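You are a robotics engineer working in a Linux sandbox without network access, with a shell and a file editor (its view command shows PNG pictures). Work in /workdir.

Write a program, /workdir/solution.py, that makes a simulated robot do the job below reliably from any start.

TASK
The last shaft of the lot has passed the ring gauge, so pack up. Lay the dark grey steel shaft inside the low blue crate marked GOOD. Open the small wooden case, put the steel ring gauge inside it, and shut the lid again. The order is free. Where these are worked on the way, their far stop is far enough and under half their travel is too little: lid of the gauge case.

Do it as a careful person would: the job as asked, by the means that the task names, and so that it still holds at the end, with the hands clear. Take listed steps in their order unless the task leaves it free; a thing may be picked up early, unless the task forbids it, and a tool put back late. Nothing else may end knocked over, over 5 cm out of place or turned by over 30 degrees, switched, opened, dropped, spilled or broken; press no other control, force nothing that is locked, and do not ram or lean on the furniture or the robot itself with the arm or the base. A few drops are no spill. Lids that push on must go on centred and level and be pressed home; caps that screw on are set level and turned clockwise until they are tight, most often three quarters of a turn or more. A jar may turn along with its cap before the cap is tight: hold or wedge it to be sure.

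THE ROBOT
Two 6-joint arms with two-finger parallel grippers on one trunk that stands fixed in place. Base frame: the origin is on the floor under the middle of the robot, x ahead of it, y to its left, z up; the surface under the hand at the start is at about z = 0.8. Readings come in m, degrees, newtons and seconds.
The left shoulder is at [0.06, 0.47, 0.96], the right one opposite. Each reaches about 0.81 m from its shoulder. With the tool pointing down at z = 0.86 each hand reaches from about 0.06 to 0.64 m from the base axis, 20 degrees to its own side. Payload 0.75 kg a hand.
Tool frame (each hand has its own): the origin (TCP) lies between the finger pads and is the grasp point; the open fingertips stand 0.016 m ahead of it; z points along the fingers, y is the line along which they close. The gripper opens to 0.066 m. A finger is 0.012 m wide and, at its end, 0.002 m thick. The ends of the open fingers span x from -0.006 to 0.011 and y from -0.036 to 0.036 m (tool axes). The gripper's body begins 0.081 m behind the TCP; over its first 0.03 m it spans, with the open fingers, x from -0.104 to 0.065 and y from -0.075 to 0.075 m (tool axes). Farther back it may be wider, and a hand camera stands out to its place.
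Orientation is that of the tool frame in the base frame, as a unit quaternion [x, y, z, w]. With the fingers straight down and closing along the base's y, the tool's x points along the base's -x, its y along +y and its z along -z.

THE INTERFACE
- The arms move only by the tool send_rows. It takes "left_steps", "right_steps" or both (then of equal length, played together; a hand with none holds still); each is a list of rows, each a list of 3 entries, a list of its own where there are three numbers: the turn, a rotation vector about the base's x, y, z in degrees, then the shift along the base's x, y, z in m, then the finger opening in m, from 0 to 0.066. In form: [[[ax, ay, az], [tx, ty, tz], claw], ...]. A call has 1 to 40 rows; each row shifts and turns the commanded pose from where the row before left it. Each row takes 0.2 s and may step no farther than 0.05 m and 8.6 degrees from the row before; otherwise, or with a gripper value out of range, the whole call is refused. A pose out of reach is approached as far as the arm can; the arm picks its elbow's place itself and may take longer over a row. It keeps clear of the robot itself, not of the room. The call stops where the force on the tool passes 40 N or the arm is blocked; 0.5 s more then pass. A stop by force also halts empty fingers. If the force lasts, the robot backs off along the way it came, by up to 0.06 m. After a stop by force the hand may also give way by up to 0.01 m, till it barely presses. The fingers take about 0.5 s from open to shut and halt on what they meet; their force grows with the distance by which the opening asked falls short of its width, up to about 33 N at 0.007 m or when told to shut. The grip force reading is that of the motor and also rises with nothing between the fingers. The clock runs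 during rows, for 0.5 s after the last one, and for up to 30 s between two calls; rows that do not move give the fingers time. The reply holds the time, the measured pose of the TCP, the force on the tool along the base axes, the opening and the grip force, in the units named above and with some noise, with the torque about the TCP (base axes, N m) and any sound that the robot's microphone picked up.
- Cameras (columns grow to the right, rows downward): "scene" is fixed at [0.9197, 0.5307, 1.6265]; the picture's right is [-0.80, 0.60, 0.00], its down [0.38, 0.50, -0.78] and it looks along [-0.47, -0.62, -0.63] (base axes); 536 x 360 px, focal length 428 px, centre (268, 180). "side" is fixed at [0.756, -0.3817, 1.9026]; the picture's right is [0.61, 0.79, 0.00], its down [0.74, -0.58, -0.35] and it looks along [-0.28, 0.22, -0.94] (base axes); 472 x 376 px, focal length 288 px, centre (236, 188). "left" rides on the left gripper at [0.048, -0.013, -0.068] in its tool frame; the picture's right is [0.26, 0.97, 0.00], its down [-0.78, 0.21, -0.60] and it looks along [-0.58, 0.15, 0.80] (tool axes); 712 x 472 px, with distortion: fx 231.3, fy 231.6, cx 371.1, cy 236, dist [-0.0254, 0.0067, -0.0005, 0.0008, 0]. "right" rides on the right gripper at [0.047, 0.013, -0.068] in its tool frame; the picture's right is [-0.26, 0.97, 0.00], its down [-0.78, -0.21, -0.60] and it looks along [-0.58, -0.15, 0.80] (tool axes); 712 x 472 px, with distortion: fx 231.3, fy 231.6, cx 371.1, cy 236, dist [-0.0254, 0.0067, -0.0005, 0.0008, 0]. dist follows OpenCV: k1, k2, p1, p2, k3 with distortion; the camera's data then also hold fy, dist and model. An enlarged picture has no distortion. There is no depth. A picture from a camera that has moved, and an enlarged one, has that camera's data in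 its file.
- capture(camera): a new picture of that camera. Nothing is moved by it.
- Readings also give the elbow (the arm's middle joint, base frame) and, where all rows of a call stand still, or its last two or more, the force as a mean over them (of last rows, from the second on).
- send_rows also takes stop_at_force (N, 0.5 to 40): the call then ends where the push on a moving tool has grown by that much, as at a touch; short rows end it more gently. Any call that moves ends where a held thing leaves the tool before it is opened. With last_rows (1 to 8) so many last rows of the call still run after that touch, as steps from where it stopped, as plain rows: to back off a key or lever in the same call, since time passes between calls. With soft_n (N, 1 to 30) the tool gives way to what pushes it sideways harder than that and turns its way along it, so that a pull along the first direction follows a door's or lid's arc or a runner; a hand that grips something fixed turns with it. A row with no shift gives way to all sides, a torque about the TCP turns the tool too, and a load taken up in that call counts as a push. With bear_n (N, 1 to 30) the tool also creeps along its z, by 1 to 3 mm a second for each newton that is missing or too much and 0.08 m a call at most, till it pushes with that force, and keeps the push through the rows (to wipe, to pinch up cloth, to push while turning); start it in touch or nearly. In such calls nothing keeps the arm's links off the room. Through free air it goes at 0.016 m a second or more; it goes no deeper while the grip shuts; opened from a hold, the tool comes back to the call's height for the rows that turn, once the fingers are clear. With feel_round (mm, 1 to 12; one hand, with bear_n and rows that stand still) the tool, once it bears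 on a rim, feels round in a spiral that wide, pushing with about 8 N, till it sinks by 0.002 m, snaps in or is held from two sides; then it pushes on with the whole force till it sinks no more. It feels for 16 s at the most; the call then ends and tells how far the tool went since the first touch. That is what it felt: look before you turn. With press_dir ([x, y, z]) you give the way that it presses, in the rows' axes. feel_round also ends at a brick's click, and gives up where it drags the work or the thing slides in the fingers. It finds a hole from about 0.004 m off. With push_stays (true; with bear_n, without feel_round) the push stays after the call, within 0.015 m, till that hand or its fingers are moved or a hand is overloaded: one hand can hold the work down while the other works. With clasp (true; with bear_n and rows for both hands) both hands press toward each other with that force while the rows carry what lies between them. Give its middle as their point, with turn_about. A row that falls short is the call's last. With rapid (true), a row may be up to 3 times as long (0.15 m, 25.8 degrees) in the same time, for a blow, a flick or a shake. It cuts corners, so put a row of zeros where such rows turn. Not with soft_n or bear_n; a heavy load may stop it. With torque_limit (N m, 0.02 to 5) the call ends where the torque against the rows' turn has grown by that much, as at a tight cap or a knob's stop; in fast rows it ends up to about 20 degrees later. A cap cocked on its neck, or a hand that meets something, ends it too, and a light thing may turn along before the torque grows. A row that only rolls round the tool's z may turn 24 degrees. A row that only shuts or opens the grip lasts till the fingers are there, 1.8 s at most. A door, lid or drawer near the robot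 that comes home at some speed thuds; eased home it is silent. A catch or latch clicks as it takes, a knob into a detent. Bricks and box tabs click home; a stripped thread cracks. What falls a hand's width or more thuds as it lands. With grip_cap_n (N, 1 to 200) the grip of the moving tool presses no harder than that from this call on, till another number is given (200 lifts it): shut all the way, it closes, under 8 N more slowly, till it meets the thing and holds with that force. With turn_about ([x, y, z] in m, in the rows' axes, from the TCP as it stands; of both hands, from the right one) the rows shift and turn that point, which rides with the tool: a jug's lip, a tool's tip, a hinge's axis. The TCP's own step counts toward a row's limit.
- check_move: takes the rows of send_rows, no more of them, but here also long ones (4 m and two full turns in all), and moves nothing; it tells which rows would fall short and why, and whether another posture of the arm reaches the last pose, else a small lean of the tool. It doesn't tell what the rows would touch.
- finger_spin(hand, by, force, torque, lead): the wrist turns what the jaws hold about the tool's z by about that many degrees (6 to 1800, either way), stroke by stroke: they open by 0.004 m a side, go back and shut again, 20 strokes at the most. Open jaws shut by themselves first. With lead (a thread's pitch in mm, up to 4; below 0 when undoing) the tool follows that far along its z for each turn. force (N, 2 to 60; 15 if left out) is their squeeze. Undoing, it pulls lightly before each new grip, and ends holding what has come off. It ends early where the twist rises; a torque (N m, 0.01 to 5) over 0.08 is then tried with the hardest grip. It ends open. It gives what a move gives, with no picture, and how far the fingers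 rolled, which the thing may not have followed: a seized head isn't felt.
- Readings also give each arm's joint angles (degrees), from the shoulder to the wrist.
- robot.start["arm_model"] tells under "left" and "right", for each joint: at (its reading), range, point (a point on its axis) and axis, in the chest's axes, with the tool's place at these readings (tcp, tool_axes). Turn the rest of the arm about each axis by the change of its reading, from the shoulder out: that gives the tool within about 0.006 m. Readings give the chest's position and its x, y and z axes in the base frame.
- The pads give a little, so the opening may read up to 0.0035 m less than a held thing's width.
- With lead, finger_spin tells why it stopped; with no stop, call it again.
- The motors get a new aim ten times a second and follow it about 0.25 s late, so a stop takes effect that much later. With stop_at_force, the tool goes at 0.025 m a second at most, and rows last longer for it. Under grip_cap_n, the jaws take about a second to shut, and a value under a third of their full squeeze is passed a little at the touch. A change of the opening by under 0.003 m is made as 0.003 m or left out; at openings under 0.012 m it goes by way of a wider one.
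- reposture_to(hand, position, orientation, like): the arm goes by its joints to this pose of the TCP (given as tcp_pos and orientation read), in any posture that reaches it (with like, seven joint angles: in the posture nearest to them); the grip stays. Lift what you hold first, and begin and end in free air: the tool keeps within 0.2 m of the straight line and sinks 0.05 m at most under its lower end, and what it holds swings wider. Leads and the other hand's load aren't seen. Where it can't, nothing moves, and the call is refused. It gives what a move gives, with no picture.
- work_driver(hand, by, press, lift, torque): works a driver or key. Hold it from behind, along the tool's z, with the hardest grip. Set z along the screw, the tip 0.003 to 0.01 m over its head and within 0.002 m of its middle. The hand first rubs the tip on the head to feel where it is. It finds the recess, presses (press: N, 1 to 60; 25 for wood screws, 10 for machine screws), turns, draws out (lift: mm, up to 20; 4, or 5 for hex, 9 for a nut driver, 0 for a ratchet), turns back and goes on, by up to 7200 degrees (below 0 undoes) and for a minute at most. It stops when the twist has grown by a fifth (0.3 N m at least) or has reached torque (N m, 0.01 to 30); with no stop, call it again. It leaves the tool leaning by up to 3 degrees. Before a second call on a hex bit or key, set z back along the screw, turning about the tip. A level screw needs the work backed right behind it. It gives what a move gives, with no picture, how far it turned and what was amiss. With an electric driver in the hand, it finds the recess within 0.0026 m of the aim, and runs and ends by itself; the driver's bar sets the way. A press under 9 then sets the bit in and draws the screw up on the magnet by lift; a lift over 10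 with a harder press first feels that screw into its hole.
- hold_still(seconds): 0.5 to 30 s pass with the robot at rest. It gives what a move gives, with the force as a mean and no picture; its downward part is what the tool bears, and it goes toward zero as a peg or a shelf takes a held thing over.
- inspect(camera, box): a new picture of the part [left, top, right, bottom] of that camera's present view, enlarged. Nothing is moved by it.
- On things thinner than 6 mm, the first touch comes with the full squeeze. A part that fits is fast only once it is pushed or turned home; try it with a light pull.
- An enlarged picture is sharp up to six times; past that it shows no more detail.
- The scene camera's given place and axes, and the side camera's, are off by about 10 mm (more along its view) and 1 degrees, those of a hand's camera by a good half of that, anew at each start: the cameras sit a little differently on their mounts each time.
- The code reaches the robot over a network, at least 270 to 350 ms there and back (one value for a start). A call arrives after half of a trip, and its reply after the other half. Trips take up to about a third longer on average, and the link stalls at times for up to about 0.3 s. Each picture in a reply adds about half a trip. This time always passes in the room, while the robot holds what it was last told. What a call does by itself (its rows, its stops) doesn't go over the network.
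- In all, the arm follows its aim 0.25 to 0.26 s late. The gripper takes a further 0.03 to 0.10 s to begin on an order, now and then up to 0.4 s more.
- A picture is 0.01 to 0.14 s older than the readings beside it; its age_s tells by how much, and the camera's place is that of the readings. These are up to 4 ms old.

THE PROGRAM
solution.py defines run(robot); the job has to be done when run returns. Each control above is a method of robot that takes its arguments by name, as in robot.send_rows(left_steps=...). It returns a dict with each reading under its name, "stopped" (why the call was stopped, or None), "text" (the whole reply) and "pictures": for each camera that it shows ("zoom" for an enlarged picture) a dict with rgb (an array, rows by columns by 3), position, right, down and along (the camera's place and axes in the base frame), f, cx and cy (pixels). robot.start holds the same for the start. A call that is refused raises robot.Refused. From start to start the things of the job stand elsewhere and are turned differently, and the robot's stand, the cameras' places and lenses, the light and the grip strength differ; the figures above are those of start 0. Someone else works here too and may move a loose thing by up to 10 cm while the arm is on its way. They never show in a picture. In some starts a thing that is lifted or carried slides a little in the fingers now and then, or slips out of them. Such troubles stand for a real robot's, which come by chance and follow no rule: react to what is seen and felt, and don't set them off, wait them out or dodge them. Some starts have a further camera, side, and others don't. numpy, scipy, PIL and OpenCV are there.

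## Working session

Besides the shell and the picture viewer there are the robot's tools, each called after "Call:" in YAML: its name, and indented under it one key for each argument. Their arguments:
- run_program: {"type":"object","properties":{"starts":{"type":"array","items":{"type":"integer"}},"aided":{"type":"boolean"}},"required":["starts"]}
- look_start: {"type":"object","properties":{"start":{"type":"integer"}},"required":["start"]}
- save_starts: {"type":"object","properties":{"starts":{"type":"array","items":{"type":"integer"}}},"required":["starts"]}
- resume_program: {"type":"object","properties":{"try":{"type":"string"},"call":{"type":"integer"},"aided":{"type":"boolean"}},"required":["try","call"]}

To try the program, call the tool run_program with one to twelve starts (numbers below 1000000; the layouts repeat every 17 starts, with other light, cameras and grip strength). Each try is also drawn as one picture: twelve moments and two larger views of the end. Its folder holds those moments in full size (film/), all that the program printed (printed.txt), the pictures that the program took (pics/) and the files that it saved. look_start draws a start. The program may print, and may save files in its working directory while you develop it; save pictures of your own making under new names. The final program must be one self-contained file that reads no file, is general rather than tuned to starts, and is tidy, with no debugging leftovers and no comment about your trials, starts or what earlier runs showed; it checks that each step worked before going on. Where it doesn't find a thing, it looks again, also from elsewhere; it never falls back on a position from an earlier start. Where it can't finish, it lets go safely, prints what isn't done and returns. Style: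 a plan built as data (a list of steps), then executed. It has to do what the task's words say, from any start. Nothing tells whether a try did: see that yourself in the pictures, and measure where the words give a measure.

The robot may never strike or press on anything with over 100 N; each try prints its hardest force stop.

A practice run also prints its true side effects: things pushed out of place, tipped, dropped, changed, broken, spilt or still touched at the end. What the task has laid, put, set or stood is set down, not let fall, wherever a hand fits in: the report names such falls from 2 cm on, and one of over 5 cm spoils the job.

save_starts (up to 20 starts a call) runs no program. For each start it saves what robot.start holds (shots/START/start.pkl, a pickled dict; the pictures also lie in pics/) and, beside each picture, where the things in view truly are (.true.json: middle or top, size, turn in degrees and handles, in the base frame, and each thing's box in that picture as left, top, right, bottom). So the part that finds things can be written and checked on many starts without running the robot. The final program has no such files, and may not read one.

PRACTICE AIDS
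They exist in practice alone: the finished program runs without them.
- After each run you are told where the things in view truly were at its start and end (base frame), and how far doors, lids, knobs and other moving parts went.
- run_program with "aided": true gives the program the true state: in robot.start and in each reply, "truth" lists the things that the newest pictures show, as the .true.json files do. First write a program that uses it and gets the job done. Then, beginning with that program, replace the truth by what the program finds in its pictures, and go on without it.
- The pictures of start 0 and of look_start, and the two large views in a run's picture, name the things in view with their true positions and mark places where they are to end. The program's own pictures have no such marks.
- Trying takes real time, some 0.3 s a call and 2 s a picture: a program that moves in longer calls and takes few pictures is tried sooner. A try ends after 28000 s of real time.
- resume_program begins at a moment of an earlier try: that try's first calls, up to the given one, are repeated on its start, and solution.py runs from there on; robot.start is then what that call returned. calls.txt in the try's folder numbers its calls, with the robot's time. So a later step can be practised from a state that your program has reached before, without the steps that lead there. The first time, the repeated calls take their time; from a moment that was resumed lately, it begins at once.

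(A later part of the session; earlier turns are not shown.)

Call:
run_program:
  starts: [50009,50010,50011,50012,50013,50014,50015,50016]

```text
start 50009: the program ran to its end; ended at 305 s after 108 calls; force stops 0; side effects: none; picture: runs/047_start50009/film.png
truly, at the start (base frame, m): dark steel shaft middle [0.4, -0.149, 0.805], turned -22.0 degrees; crate for good shafts top [0.78, -0.27, 0.814], turned -90.0 degrees; lid of the gauge case middle [0.426, 0.103, 0.824], turned to -0.0 degrees (shut 0.0, open 105.0); 10 mm GO ring gauge middle [0.365, -0.03, 0.805], turned -1.0 degrees; gauge case top [0.425, 0.103, 0.806], turned 130.0 degrees; wooden gauge case middle [0.425, 0.103, 0.81], turned 130.0 degrees; dial arm middle [0.638, 0.066, 0.925], turned to -0.0 degrees (shut 0.0, open 100.0); dial plunger middle [0.625, 0.07, 0.874], slid to -0.0 (shut 0.0, open 0.008)
truly, at the end (base frame, m): dark steel shaft middle [0.751, -0.298, 0.819], turned 40.0 degrees; crate for good shafts top [0.78, -0.27, 0.814], turned -90.0 degrees; lid of the gauge case middle [0.425, 0.102, 0.824], turned to -0.0 degrees (shut 0.0, open 105.0); 10 mm GO ring gauge middle [0.426, 0.102, 0.811], turned -139.0 degrees; gauge case top [0.425, 0.101, 0.806], turned 130.0 degrees; right bench drawer middle [0.442, -0.43, 0.652], slid to 0.0 (shut 0.0, open 0.34); wooden gauge case middle [0.425, 0.101, 0.81], turned 130.0 degrees; reject crate middle [0.67, -0.59, 0.837], turned -90.0 degrees; steel shaft middle [0.701, 0.494, 0.805], turned 180.0 degrees; steel shaft middle [0.697, 0.525, 0.805], turned 180.0 degrees
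truly, parts that move: lid of the gauge case turns from 0 (shut) to 105 (open) degrees: -0 at the start, -0 to 105 on the way, -0 at the end; dial arm turns from 0 (shut) to 100 (open) degrees: -0 at the start, -0 to -0 on the way, -0 at the end; dial plunger slides from 0 (shut) to 8 (open) mm: -0 at the start, -0 to -0 on the way, -0 at the end; right bench drawer slides from 0 (shut) to 340 (open) mm: 0 at the start, 0 to 0 on the way, 0 at the end; dial needle turns from 0 (shut) to 576 (open) degrees: -0.1 at the start, -0.1 to -0.1 on the way, -0.1 at the end; digital scale tare button slides from 0 (shut) to 2 (open) mm: -0 at the start, -0 to -0 on the way, -0 at the end; sliding jaw of the caliper slides from 0 (shut) to 130 (open) mm: 20 at the start, 20 to 20 on the way, 20 at the end
All is packed up.

start 50010: the program ran to its end; ended at 293 s after 111 calls; force stops 0; side effects: none; picture: runs/047_start50010/film.png
truly, at the start (base frame, m): dark steel shaft middle [0.344, -0.127, 0.805], turned -179.0 degrees; crate for good shafts top [0.797, -0.198, 0.814], turned 91.0 degrees; lid of the gauge case middle [0.336, 0.191, 0.824], turned to -0.0 degrees (shut 0.0, open 105.0); 10 mm GO ring gauge middle [0.46, 0.009, 0.805], turned -56.0 degrees; gauge case top [0.335, 0.191, 0.806], turned 66.0 degrees; wooden gauge case middle [0.335, 0.191, 0.81], turned 66.0 degrees; dial arm middle [0.588, 0.116, 0.925], turned to -0.0 degrees (shut 0.0, open 100.0); steel shaft middle [0.622, -0.2, 0.819], turned 91.0 degrees; steel shaft middle [0.632, -0.2, 0.819], turned 91.0 degrees; steel shaft middle [0.642, -0.2, 0.819], turned 91.0 degrees
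truly, at the end (base frame, m): dark steel shaft middle [0.766, -0.221, 0.819], turned -140.0 degrees; crate for good shafts top [0.797, -0.198, 0.814], turned 91.0 degrees; lid of the gauge case middle [0.334, 0.195, 0.824], turned to -0.0 degrees (shut 0.0, open 105.0); 10 mm GO ring gauge middle [0.335, 0.195, 0.811], turned 165.0 degrees; gauge case top [0.333, 0.195, 0.806], turned 66.0 degrees; wooden gauge case middle [0.333, 0.195, 0.81], turned 66.0 degrees; reject crate middle [0.62, -0.54, 0.837], turned -90.0 degrees; steel shaft middle [0.651, 0.544, 0.805], turned -180.0 degrees; steel shaft middle [0.647, 0.575, 0.805], turned 180.0 degrees; dial arm middle [0.588, 0.116, 0.925], turned to -0.0 degrees (shut 0.0, open 100.0); steel shaft middle [0.622, -0.2, 0.819], turned 91.0 degrees; steel shaft middle [0.659, 0.554, 0.805], turned -180.0 degrees; dial plunger middle [0.575, 0.12, 0.874], slid to -0.0 (shut 0.0, open 0.008); red-marked steel shaft middle [0.662, 0.565, 0.805], turned -180.0 degrees; steel shaft middle [0.648, 0.596, 0.805], turned -180.0 degrees; steel shaft middle [0.632, -0.2, 0.819], turned 91.0 degrees
truly, parts that move: lid of the gauge case turns from 0 (shut) to 105 (open) degrees: -0 at the start, -0 to 105 on the way, -0 at the end; dial arm turns from 0 (shut) to 100 (open) degrees: -0 at the start, -0 to -0 on the way, -0 at the end; digital scale tare button slides from 0 (shut) to 2 (open) mm: -0 at the start, -0 to -0 on the way, -0 at the end; dial needle turns from 0 (shut) to 576 (open) degrees: -0.1 at the start, -0.1 to -0.1 on the way, -0.1 at the end; sliding jaw of the caliper slides from 0 (shut) to 130 (open) mm: 20 at the start, 20 to 20 on the way, 20 at the end; dial plunger slides from 0 (shut) to 8 (open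) mm: -0 at the start, -0 to -0 on the way, -0 at the end; right bench drawer slides from 0 (shut) to 340 (open) mm: 0 at the start, 0 to 0 on the way, 0 at the end
All is packed up.

start 50011: the program ran to its end; ended at 338 s after 129 calls; force stops 0; side effects: none; picture: runs/047_start50011/film.png
truly, at the start (base frame, m): dark steel shaft middle [0.31, -0.173, 0.805], turned 90.0 degrees; crate for good shafts top [0.741, -0.258, 0.814], turned 86.0 degrees; lid of the gauge case middle [0.444, 0.122, 0.824], turned to -0.0 degrees (shut 0.0, open 105.0); 10 mm GO ring gauge middle [0.447, -0.109, 0.805], turned 99.0 degrees; gauge case top [0.445, 0.122, 0.806], turned -82.0 degrees; wooden gauge case middle [0.445, 0.122, 0.81], turned -82.0 degrees; steel shaft middle [0.566, -0.247, 0.819], turned 86.0 degrees; steel shaft middle [0.576, -0.248, 0.819], turned 86.0 degrees; steel shaft middle [0.587, -0.248, 0.819], turned 86.0 degrees; dial arm middle [0.638, 0.066, 0.925], turned to -0.0 degrees (shut 0.0, open 100.0); dial plunger middle [0.625, 0.07, 0.874], slid to -0.0 (shut 0.0, open 0.008)
truly, at the end (base frame, m): dark steel shaft middle [0.707, -0.269, 0.819], turned 40.0 degrees; crate for good shafts top [0.741, -0.258, 0.814], turned 86.0 degrees; lid of the gauge case middle [0.442, 0.116, 0.824], turned to -0.0 degrees (shut 0.0, open 105.0); 10 mm GO ring gauge middle [0.439, 0.114, 0.811], turned -144.0 degrees; gauge case top [0.443, 0.116, 0.806], turned -83.0 degrees; steel shaft middle [0.566, -0.247, 0.819], turned 86.0 degrees; steel shaft middle [0.576, -0.248, 0.819], turned 86.0 degrees; steel shaft middle [0.587, -0.248, 0.819], turned 86.0 degrees; right bench drawer middle [0.442, -0.43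, 0.652], slid to 0.0 (shut 0.0, open 0.34); wooden gauge case middle [0.443, 0.116, 0.81], turned -83.0 degrees; reject crate middle [0.67, -0.59, 0.837], turned -90.0 degrees; steel shaft middle [0.701, 0.494, 0.805], turned 180.0 degrees; steel shaft middle [0.697, 0.525, 0.805], turned 180.0 degrees; steel shaft middle [0.71, 0.504, 0.805], turned 180.0 degrees; steel shaft middle [0.698, 0.545, 0.805], turned 180.0 degrees; steel shaft middle [0.697, 0.556, 0.805], turned 180.0 degrees
truly, parts that move: lid of the gauge case turns from 0 (shut) to 105 (open) degrees: -0 at the start, -0 to 105 on the way, -0 at the end; dial arm turns from 0 (shut) to 100 (open) degrees: -0 at the start, -0 to -0 on the way, -0 at the end; dial plunger slides from 0 (shut) to 8 (open) mm: -0 at the start, -0 to -0 on the way, -0 at the end; right bench drawer slides from 0 (shut) to 340 (open) mm: 0 at the start, 0 to 0 on the way, 0 at the end; dial needle turns from 0 (shut) to 576 (open) degrees: -0.1 at the start, -0.1 to -0.1 on the way, -0.1 at the end; digital scale tare button slides from 0 (shut) to 2 (open) mm: -0 at the start, -0 to -0 on the way, -0 at the end; sliding jaw of the caliper slides from 0 (shut) to 130 (open) mm: 20 at the start, 20 to 20 on the way, 20 at the end
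All is packed up.

start 50012: the program ran to its end; ended at 331 s after 136 calls; force stops 0; side effects: none; picture: runs/047_start50012/film.png
truly, at the start (base frame, m): dark steel shaft middle [0.395, -0.095, 0.805], turned -72.0 degrees; crate for good shafts top [0.73, -0.32, 0.814], turned -90.0 degrees; lid of the gauge case middle [0.453, 0.189, 0.824], turned to -0.0 degrees (shut 0.0, open 105.0); 10 mm GO ring gauge middle [0.309, -0.001, 0.805], turned 10.0 degrees; gauge case top [0.454, 0.189, 0.806], turned -124.0 degrees; dial needle middle [0.564, 0.02, 0.931], turned to -0.1 degrees (shut 0.0, open 576.0); dial arm middle [0.588, 0.016, 0.925], turned to -0.0 degrees (shut 0.0, open 100.0); wooden gauge case middle [0.454, 0.189, 0.81], turned -124.0 degrees; dial plunger middle [0.575, 0.02, 0.874], slid to -0.0 (shut 0.0, open 0.008); steel shaft middle [0.651, 0.444, 0.805], turned -180.0 degrees; steel shaft middle [0.659, 0.454, 0.805], turned -180.0 degrees; steel shaft middle [0.647, 0.475, 0.805], turned 180.0 degrees; red-marked steel shaft middle [0.662, 0.465, 0.805], turned -180.0 degrees
truly, at the end (base frame, m): dark steel shaft middle [0.692, -0.322, 0.819], turned -130.0 degrees; crate for good shafts top [0.73, -0.32, 0.814], turned -90.0 degrees; lid of the gauge case middle [0.451, 0.187, 0.824], turned to -0.0 degrees (shut 0.0, open 105.0); 10 mm GO ring gauge middle [0.449, 0.187, 0.811], turned 36.0 degrees; gauge case top [0.452, 0.187, 0.806], turned -124.0 degrees; wooden gauge case middle [0.452, 0.187, 0.81], turned -124.0 degrees; steel shaft middle [0.647, 0.475, 0.805], turned 180.0 degrees; steel shaft middle [0.651, 0.444, 0.805], turned -180.0 degrees; steel shaft middle [0.648, 0.496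, 0.805], turned -180.0 degrees; steel shaft middle [0.647, 0.506, 0.805], turned -180.0 degrees; steel shaft middle [0.659, 0.454, 0.805], turned -180.0 degrees; red-marked steel shaft middle [0.662, 0.465, 0.805], turned -180.0 degrees; steel shaft middle [0.662, 0.486, 0.805], turned -180.0 degrees; yellow-marked steel shaft middle [0.657, 0.515, 0.805], turned 180.0 degrees; reject crate middle [0.62, -0.64, 0.837], turned -90.0 degrees
truly, parts that move: lid of the gauge case turns from 0 (shut) to 105 (open) degrees: -0 at the start, -0 to 105 on the way, -0 at the end; dial needle turns from 0 (shut) to 576 (open) degrees: -0.1 at the start, -0.1 to -0.1 on the way, -0.1 at the end; dial arm turns from 0 (shut) to 100 (open) degrees: -0 at the start, -0 to -0 on the way, -0 at the end; dial plunger slides from 0 (shut) to 8 (open) mm: -0 at the start, -0 to -0 on the way, -0 at the end; sliding jaw of the caliper slides from 0 (shut) to 130 (open) mm: 20 at the start, 20 to 20 on the way, 20 at the end
All is packed up.

start 50013: the program ran to its end; ended at 305 s after 110 calls; force stops 0; side effects: none; picture: runs/047_start50013/film.png
truly, at the start (base frame, m): dark steel shaft middle [0.288, -0.045, 0.805], turned -129.0 degrees; crate for good shafts top [0.73, -0.32, 0.814], turned -90.0 degrees; lid of the gauge case middle [0.461, 0.22, 0.824], turned to -0.0 degrees (shut 0.0, open 105.0); 10 mm GO ring gauge middle [0.406, -0.041, 0.805], turned 41.0 degrees; gauge case top [0.462, 0.221, 0.806], turned -51.0 degrees; wooden gauge case middle [0.462, 0.221, 0.81], turned -51.0 degrees; dial arm middle [0.588, 0.016, 0.925], turned to -0.0 degrees (shut 0.0, open 100.0); steel shaft middle [0.651, 0.444, 0.805], turned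 180.0 degrees; steel shaft middle [0.659, 0.454, 0.805], turned 180.0 degrees
truly, at the end (base frame, m): dark steel shaft middle [0.695, -0.324, 0.819], turned 130.0 degrees; crate for good shafts top [0.73, -0.32, 0.814], turned -90.0 degrees; lid of the gauge case middle [0.462, 0.221, 0.824], turned to -0.0 degrees (shut 0.0, open 105.0); 10 mm GO ring gauge middle [0.464, 0.218, 0.811], turned 129.0 degrees; gauge case top [0.463, 0.222, 0.806], turned -49.0 degrees; wooden gauge case middle [0.463, 0.222, 0.81], turned -49.0 degrees; steel shaft middle [0.651, 0.444, 0.805], turned 180.0 degrees; steel shaft middle [0.647, 0.475, 0.805], turned 180.0 degrees; steel shaft middle [0.648, 0.495, 0.805], turned 180.0 degrees; steel shaft middle [0.647, 0.506, 0.805], turned 180.0 degrees; steel shaft middle [0.659, 0.454, 0.805], turned 180.0 degrees; red-marked steel shaft middle [0.662, 0.465, 0.805], turned 180.0 degrees; steel shaft middle [0.662, 0.485, 0.805], turned 180.0 degrees; yellow-marked steel shaft middle [0.657, 0.515, 0.805], turned 180.0 degrees; reject crate middle [0.62, -0.64, 0.837], turned -90.0 degrees
truly, parts that move: lid of the gauge case turns from 0 (shut) to 105 (open) degrees: -0 at the start, -0 to 105 on the way, -0 at the end; dial arm turns from 0 (shut) to 100 (open) degrees: -0 at the start, -0 to -0 on the way, -0 at the end; dial plunger slides from 0 (shut) to 8 (open) mm: -0 at the start, -0 to -0 on the way, -0 at the end; digital scale tare button slides from 0 (shut) to 2 (open) mm: -0 at the start, -0 to -0 on the way, -0 at the end; dial needle turns from 0 (shut) to 576 (open) degrees: -0.1 at the start, -0.1 to -0.1 on the way, -0.1 at the end; sliding jaw of the caliper slides from 0 (shut) to 130 (open) mm: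 20 at the start, 20 to 20 on the way, 20 at the end
All is packed up.

start 50014: the program ran to its end; ended at 306 s after 112 calls; force stops 0; side effects: none; picture: runs/047_start50014/film.png
truly, at the start (base frame, m): dark steel shaft middle [0.363, -0.212, 0.805], turned 70.0 degrees; crate for good shafts top [0.73, -0.27, 0.814], turned -90.0 degrees; lid of the gauge case middle [0.286, 0.155, 0.824], turned to -0.0 degrees (shut 0.0, open 105.0); 10 mm GO ring gauge middle [0.437, -0.021, 0.805], turned 125.0 degrees; gauge case top [0.286, 0.154, 0.806], turned 160.0 degrees; wooden gauge case middle [0.286, 0.154, 0.81], turned 160.0 degrees; dial arm middle [0.588, 0.066, 0.925], turned to -0.0 degrees (shut 0.0, open 100.0); dial plunger middle [0.575, 0.07, 0.874], slid to -0.0 (shut 0.0, open 0.008)
truly, at the end (base frame, m): dark steel shaft middle [0.692, -0.266, 0.819], turned -50.0 degrees; crate for good shafts top [0.73, -0.27, 0.814], turned -90.0 degrees; lid of the gauge case middle [0.284, 0.153, 0.824], turned to -0.0 degrees (shut 0.0, open 105.0); 10 mm GO ring gauge middle [0.285, 0.155, 0.811], turned 80.0 degrees; gauge case top [0.284, 0.152, 0.806], turned 160.0 degrees; wooden gauge case middle [0.284, 0.152, 0.81], turned 160.0 degrees; right bench drawer middle [0.392, -0.43, 0.652], slid to 0.0 (shut 0.0, open 0.34); reject crate middle [0.62, -0.59, 0.837], turned -90.0 degrees; steel shaft middle [0.651, 0.494, 0.805], turned 180.0 degrees; steel shaft middle [0.647, 0.525, 0.805], turned 180.0 degrees; steel shaft middle [0.66, 0.504, 0.805], turned 180.0 degrees; steel shaft middle [0.648, 0.545, 0.805], turned 180.0 degrees; steel shaft middle [0.647, 0.556, 0.805], turned 180.0 degrees; red-marked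 steel shaft middle [0.662, 0.515, 0.805], turned 180.0 degrees; steel shaft middle [0.662, 0.535, 0.805], turned 180.0 degrees; yellow-marked steel shaft middle [0.657, 0.565, 0.805], turned 180.0 degrees
truly, parts that move: lid of the gauge case turns from 0 (shut) to 105 (open) degrees: -0 at the start, -0 to 105 on the way, -0 at the end; dial arm turns from 0 (shut) to 100 (open) degrees: -0 at the start, -0 to -0 on the way, -0 at the end; dial plunger slides from 0 (shut) to 8 (open) mm: -0 at the start, -0 to -0 on the way, -0 at the end; right bench drawer slides from 0 (shut) to 340 (open) mm: 0 at the start, 0 to 0 on the way, 0 at the end; dial needle turns from 0 (shut) to 576 (open) degrees: -0.1 at the start, -0.1 to -0.1 on the way, -0.1 at the end; sliding jaw of the caliper slides from 0 (shut) to 130 (open) mm: 20 at the start, 20 to 20 on the way, 20 at the end
All is packed up.

start 50015: the program ran to its end; ended at 255 s after 105 calls; force stops 0; side effects: none; picture: runs/047_start50015/film.png
truly, at the start (base frame, m): dark steel shaft middle [0.4, -0.077, 0.805], turned -57.0 degrees; crate for good shafts top [0.783, -0.318, 0.814], turned 88.0 degrees; lid of the gauge case middle [0.443, 0.23, 0.824], turned to -0.0 degrees (shut 0.0, open 105.0); 10 mm GO ring gauge middle [0.415, 0.085, 0.805], turned 143.0 degrees; gauge case top [0.442, 0.23, 0.806], turned 96.0 degrees; wooden gauge case middle [0.442, 0.23, 0.81], turned 96.0 degrees; dial arm middle [0.588, 0.016, 0.925], turned to -0.0 degrees (shut 0.0, open 100.0); dial plunger middle [0.575, 0.02, 0.874], slid to -0.0 (shut 0.0, open 0.008)
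truly, at the end (base frame, m): dark steel shaft middle [0.756, -0.337, 0.819], turned -142.0 degrees; crate for good shafts top [0.783, -0.318, 0.814], turned 88.0 degrees; lid of the gauge case middle [0.437, 0.232, 0.824], turned to -0.0 degrees (shut 0.0, open 105.0); 10 mm GO ring gauge middle [0.44, 0.231, 0.811], turned -92.0 degrees; gauge case top [0.436, 0.231, 0.806], turned 95.0 degrees; wooden gauge case middle [0.436, 0.231, 0.81], turned 95.0 degrees; steel shaft middle [0.608, -0.311, 0.819], turned 88.0 degrees; steel shaft middle [0.618, -0.312, 0.819], turned 88.0 degrees; steel shaft middle [0.628, -0.312, 0.819], turned 88.0 degrees; steel shaft middle [0.647, 0.475, 0.805], turned 180.0 degrees; steel shaft middle [0.651, 0.444, 0.805], turned 180.0 degrees; steel shaft middle [0.648, 0.495, 0.805], turned 180.0 degrees; steel shaft middle [0.647, 0.506, 0.805], turned 180.0 degrees; steel shaft middle [0.659, 0.454, 0.805], turned 180.0 degrees; red-marked steel shaft middle [0.662, 0.465, 0.805], turned 180.0 degrees; steel shaft middle [0.662, 0.485, 0.805], turned 180.0 degrees
truly, parts that move: lid of the gauge case turns from 0 (shut) to 105 (open) degrees: -0 at the start, -0 to 105 on the way, -0 at the end; dial arm turns from 0 (shut) to 100 (open) degrees: -0 at the start, -0 to -0 on the way, -0 at the end; dial plunger slides from 0 (shut) to 8 (open) mm: -0 at the start, -0 to -0 on the way, -0 at the end; right bench drawer slides from 0 (shut) to 340 (open) mm: 0 at the start, 0 to 0 on the way, 0 at the end; dial needle turns from 0 (shut) to 576 (open) degrees: -0.1 at the start, -0.1 to -0.1 on the way, -0.1 at the end; sliding jaw of the caliper slides from 0 (shut) to 130 (open) mm: 20 at the start, 20 to 20 on the way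, 20 at the end
All is packed up.

start 50016: the program ran to its end; ended at 319 s after 110 calls; force stops 0; side effects: none; picture: runs/047_start50016/film.png
truly, at the start (base frame, m): dark steel shaft middle [0.39, -0.239, 0.805], turned 15.0 degrees; crate for good shafts top [0.78, -0.32, 0.814], turned -90.0 degrees; lid of the gauge case middle [0.329, 0.037, 0.824], turned to -0.0 degrees (shut 0.0, open 105.0); 10 mm GO ring gauge middle [0.493, -0.163, 0.805], turned -97.0 degrees; gauge case top [0.328, 0.037, 0.806], turned 83.0 degrees; wooden gauge case middle [0.328, 0.037, 0.81], turned 83.0 degrees; dial needle middle [0.614, 0.02, 0.931], turned to -0.1 degrees (shut 0.0, open 576.0); dial arm middle [0.638, 0.016, 0.925], turned to -0.0 degrees (shut 0.0, open 100.0); dial plunger middle [0.625, 0.02, 0.874], slid to -0.0 (shut 0.0, open 0.008)
truly, at the end (base frame, m): dark steel shaft middle [0.751, -0.331, 0.819], turned -40.0 degrees; crate for good shafts top [0.78, -0.32, 0.814], turned -90.0 degrees; lid of the gauge case middle [0.326, 0.038, 0.824], turned to -0.0 degrees (shut 0.0, open 105.0); 10 mm GO ring gauge middle [0.329, 0.018, 0.811], turned 128.0 degrees; gauge case top [0.325, 0.038, 0.806], turned 84.0 degrees; right bench drawer middle [0.443, -0.48, 0.652], slid to 0.0 (shut 0.0, open 0.34); steel shaft middle [0.697, 0.475, 0.805], turned 180.0 degrees; steel shaft middle [0.701, 0.444, 0.805], turned -180.0 degrees; steel shaft middle [0.698, 0.496, 0.805], turned -180.0 degrees; steel shaft middle [0.697, 0.506, 0.805], turned -180.0 degrees; reject crate middle [0.67, -0.64, 0.837], turned -90.0 degrees; wooden gauge case middle [0.325, 0.038, 0.81], turned 84.0 degrees; steel shaft middle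 [0.709, 0.454, 0.805], turned -180.0 degrees
truly, parts that move: lid of the gauge case turns from 0 (shut) to 105 (open) degrees: -0 at the start, -0 to 102.2 on the way, -0 at the end; dial needle turns from 0 (shut) to 576 (open) degrees: -0.1 at the start, -0.1 to -0.1 on the way, -0.1 at the end; dial arm turns from 0 (shut) to 100 (open) degrees: -0 at the start, -0 to -0 on the way, -0 at the end; dial plunger slides from 0 (shut) to 8 (open) mm: -0 at the start, -0 to -0 on the way, -0 at the end; right bench drawer slides from 0 (shut) to 340 (open) mm: 0 at the start, 0 to 0 on the way, 0 at the end; digital scale tare button slides from 0 (shut) to 2 (open) mm: -0 at the start, -0 to -0 on the way, -0 at the end; sliding jaw of the caliper slides from 0 (shut) to 130 (open) mm: 20 at the start, 20 to 20 on the way, 20 at the end
All is packed up.
```

```bash
cd /workdir && md5sum solution.py dev/solution_v7.py && wc -l solution.py && python3 -m py_compile solution.py && echo compiled && ls runs | tail -20 && ls runs/047_start50016
```

```text
e2b808a38c639ae7132361ce67156d34  solution.py
e2b808a38c639ae7132361ce67156d34  dev/solution_v7.py
1450 solution.py
compiled
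044_start40065
045_start40014
045_start40048
046_start50000
046_start50001
046_start50002
046_start50003
046_start50004
046_start50005
046_start50006
046_start50007
046_start50008
047_start50009
047_start50010
047_start50011
047_start50012
047_start50013
047_start50014
047_start50015
047_start50016
calls.txt
film
film.png
pics
printed.txt
solution.py
```

View /workdir/runs/047_start50016/film.png

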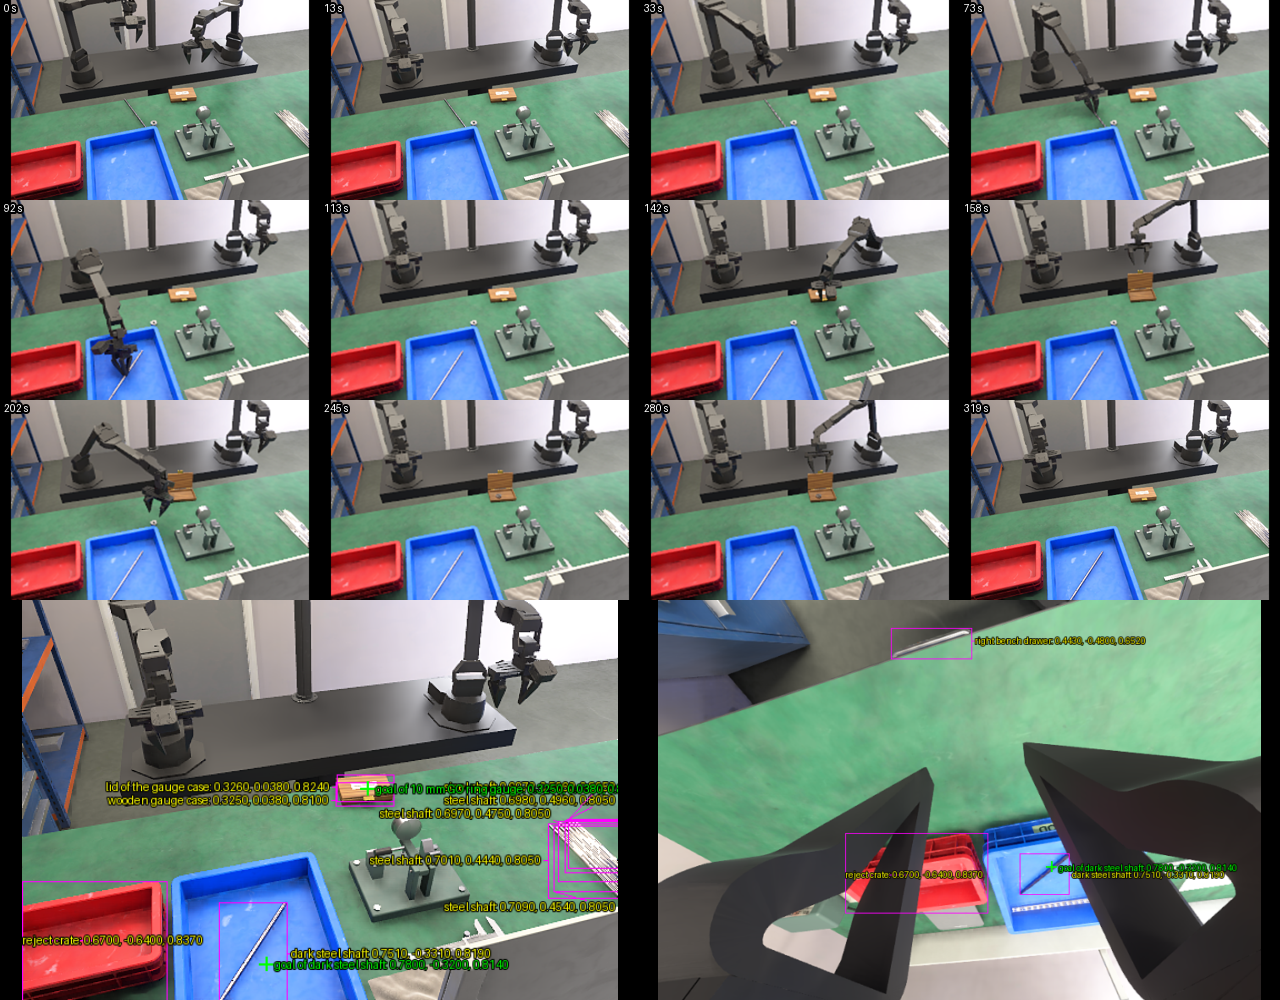

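```bash
cd /workdir && md5sum runs/04[67]_start*/solution.py | awk '{print $1}' | sort | uniq -c && for d in runs/04[67]_start*; do echo "== $d"; tail -4 $d/printed.txt; done; grep -n -i -E "open\(|truth|pickle|imwrite|imread|\.save|practice|trial" solution.py
```

```text
     17 e2b808a38c639ae7132361ce67156d34
== runs/046_start50000
All is packed up.
== runs/046_start50001
All is packed up.
== runs/046_start50002
All is packed up.
== runs/046_start50003
All is packed up.
== runs/046_start50004
All is packed up.
== runs/046_start50005
All is packed up.
== runs/046_start50006
All is packed up.
== runs/046_start50007
All is packed up.
== runs/046_start50008
All is packed up.
== runs/047_start50009
All is packed up.
== runs/047_start50010
All is packed up.
== runs/047_start50011
All is packed up.
== runs/047_start50012
All is packed up.
== runs/047_start50013
All is packed up.
== runs/047_start50014
All is packed up.
== runs/047_start50015
All is packed up.
== runs/047_start50016
All is packed up.
479:    slopes = slopes_of(lambda trial: locate(trial, points), values)[:, :2]
491:        def misses(trial, spots=weights[0][found], edges=edges[found], normals=normals[found], sigmas=sigmas[found]):
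492:            return ((view.project(locate(trial, spots)) - edges) * normals).sum(1) + trial[-1] * sigmas
516:        lambda trial, spots: local(shifted(nominal, trial[:6]), spots), prior, 0.0, widest=5)
666:        self.stated_mount = self.mount = None   # the camera's pose on the hand: as read, and in truth
```

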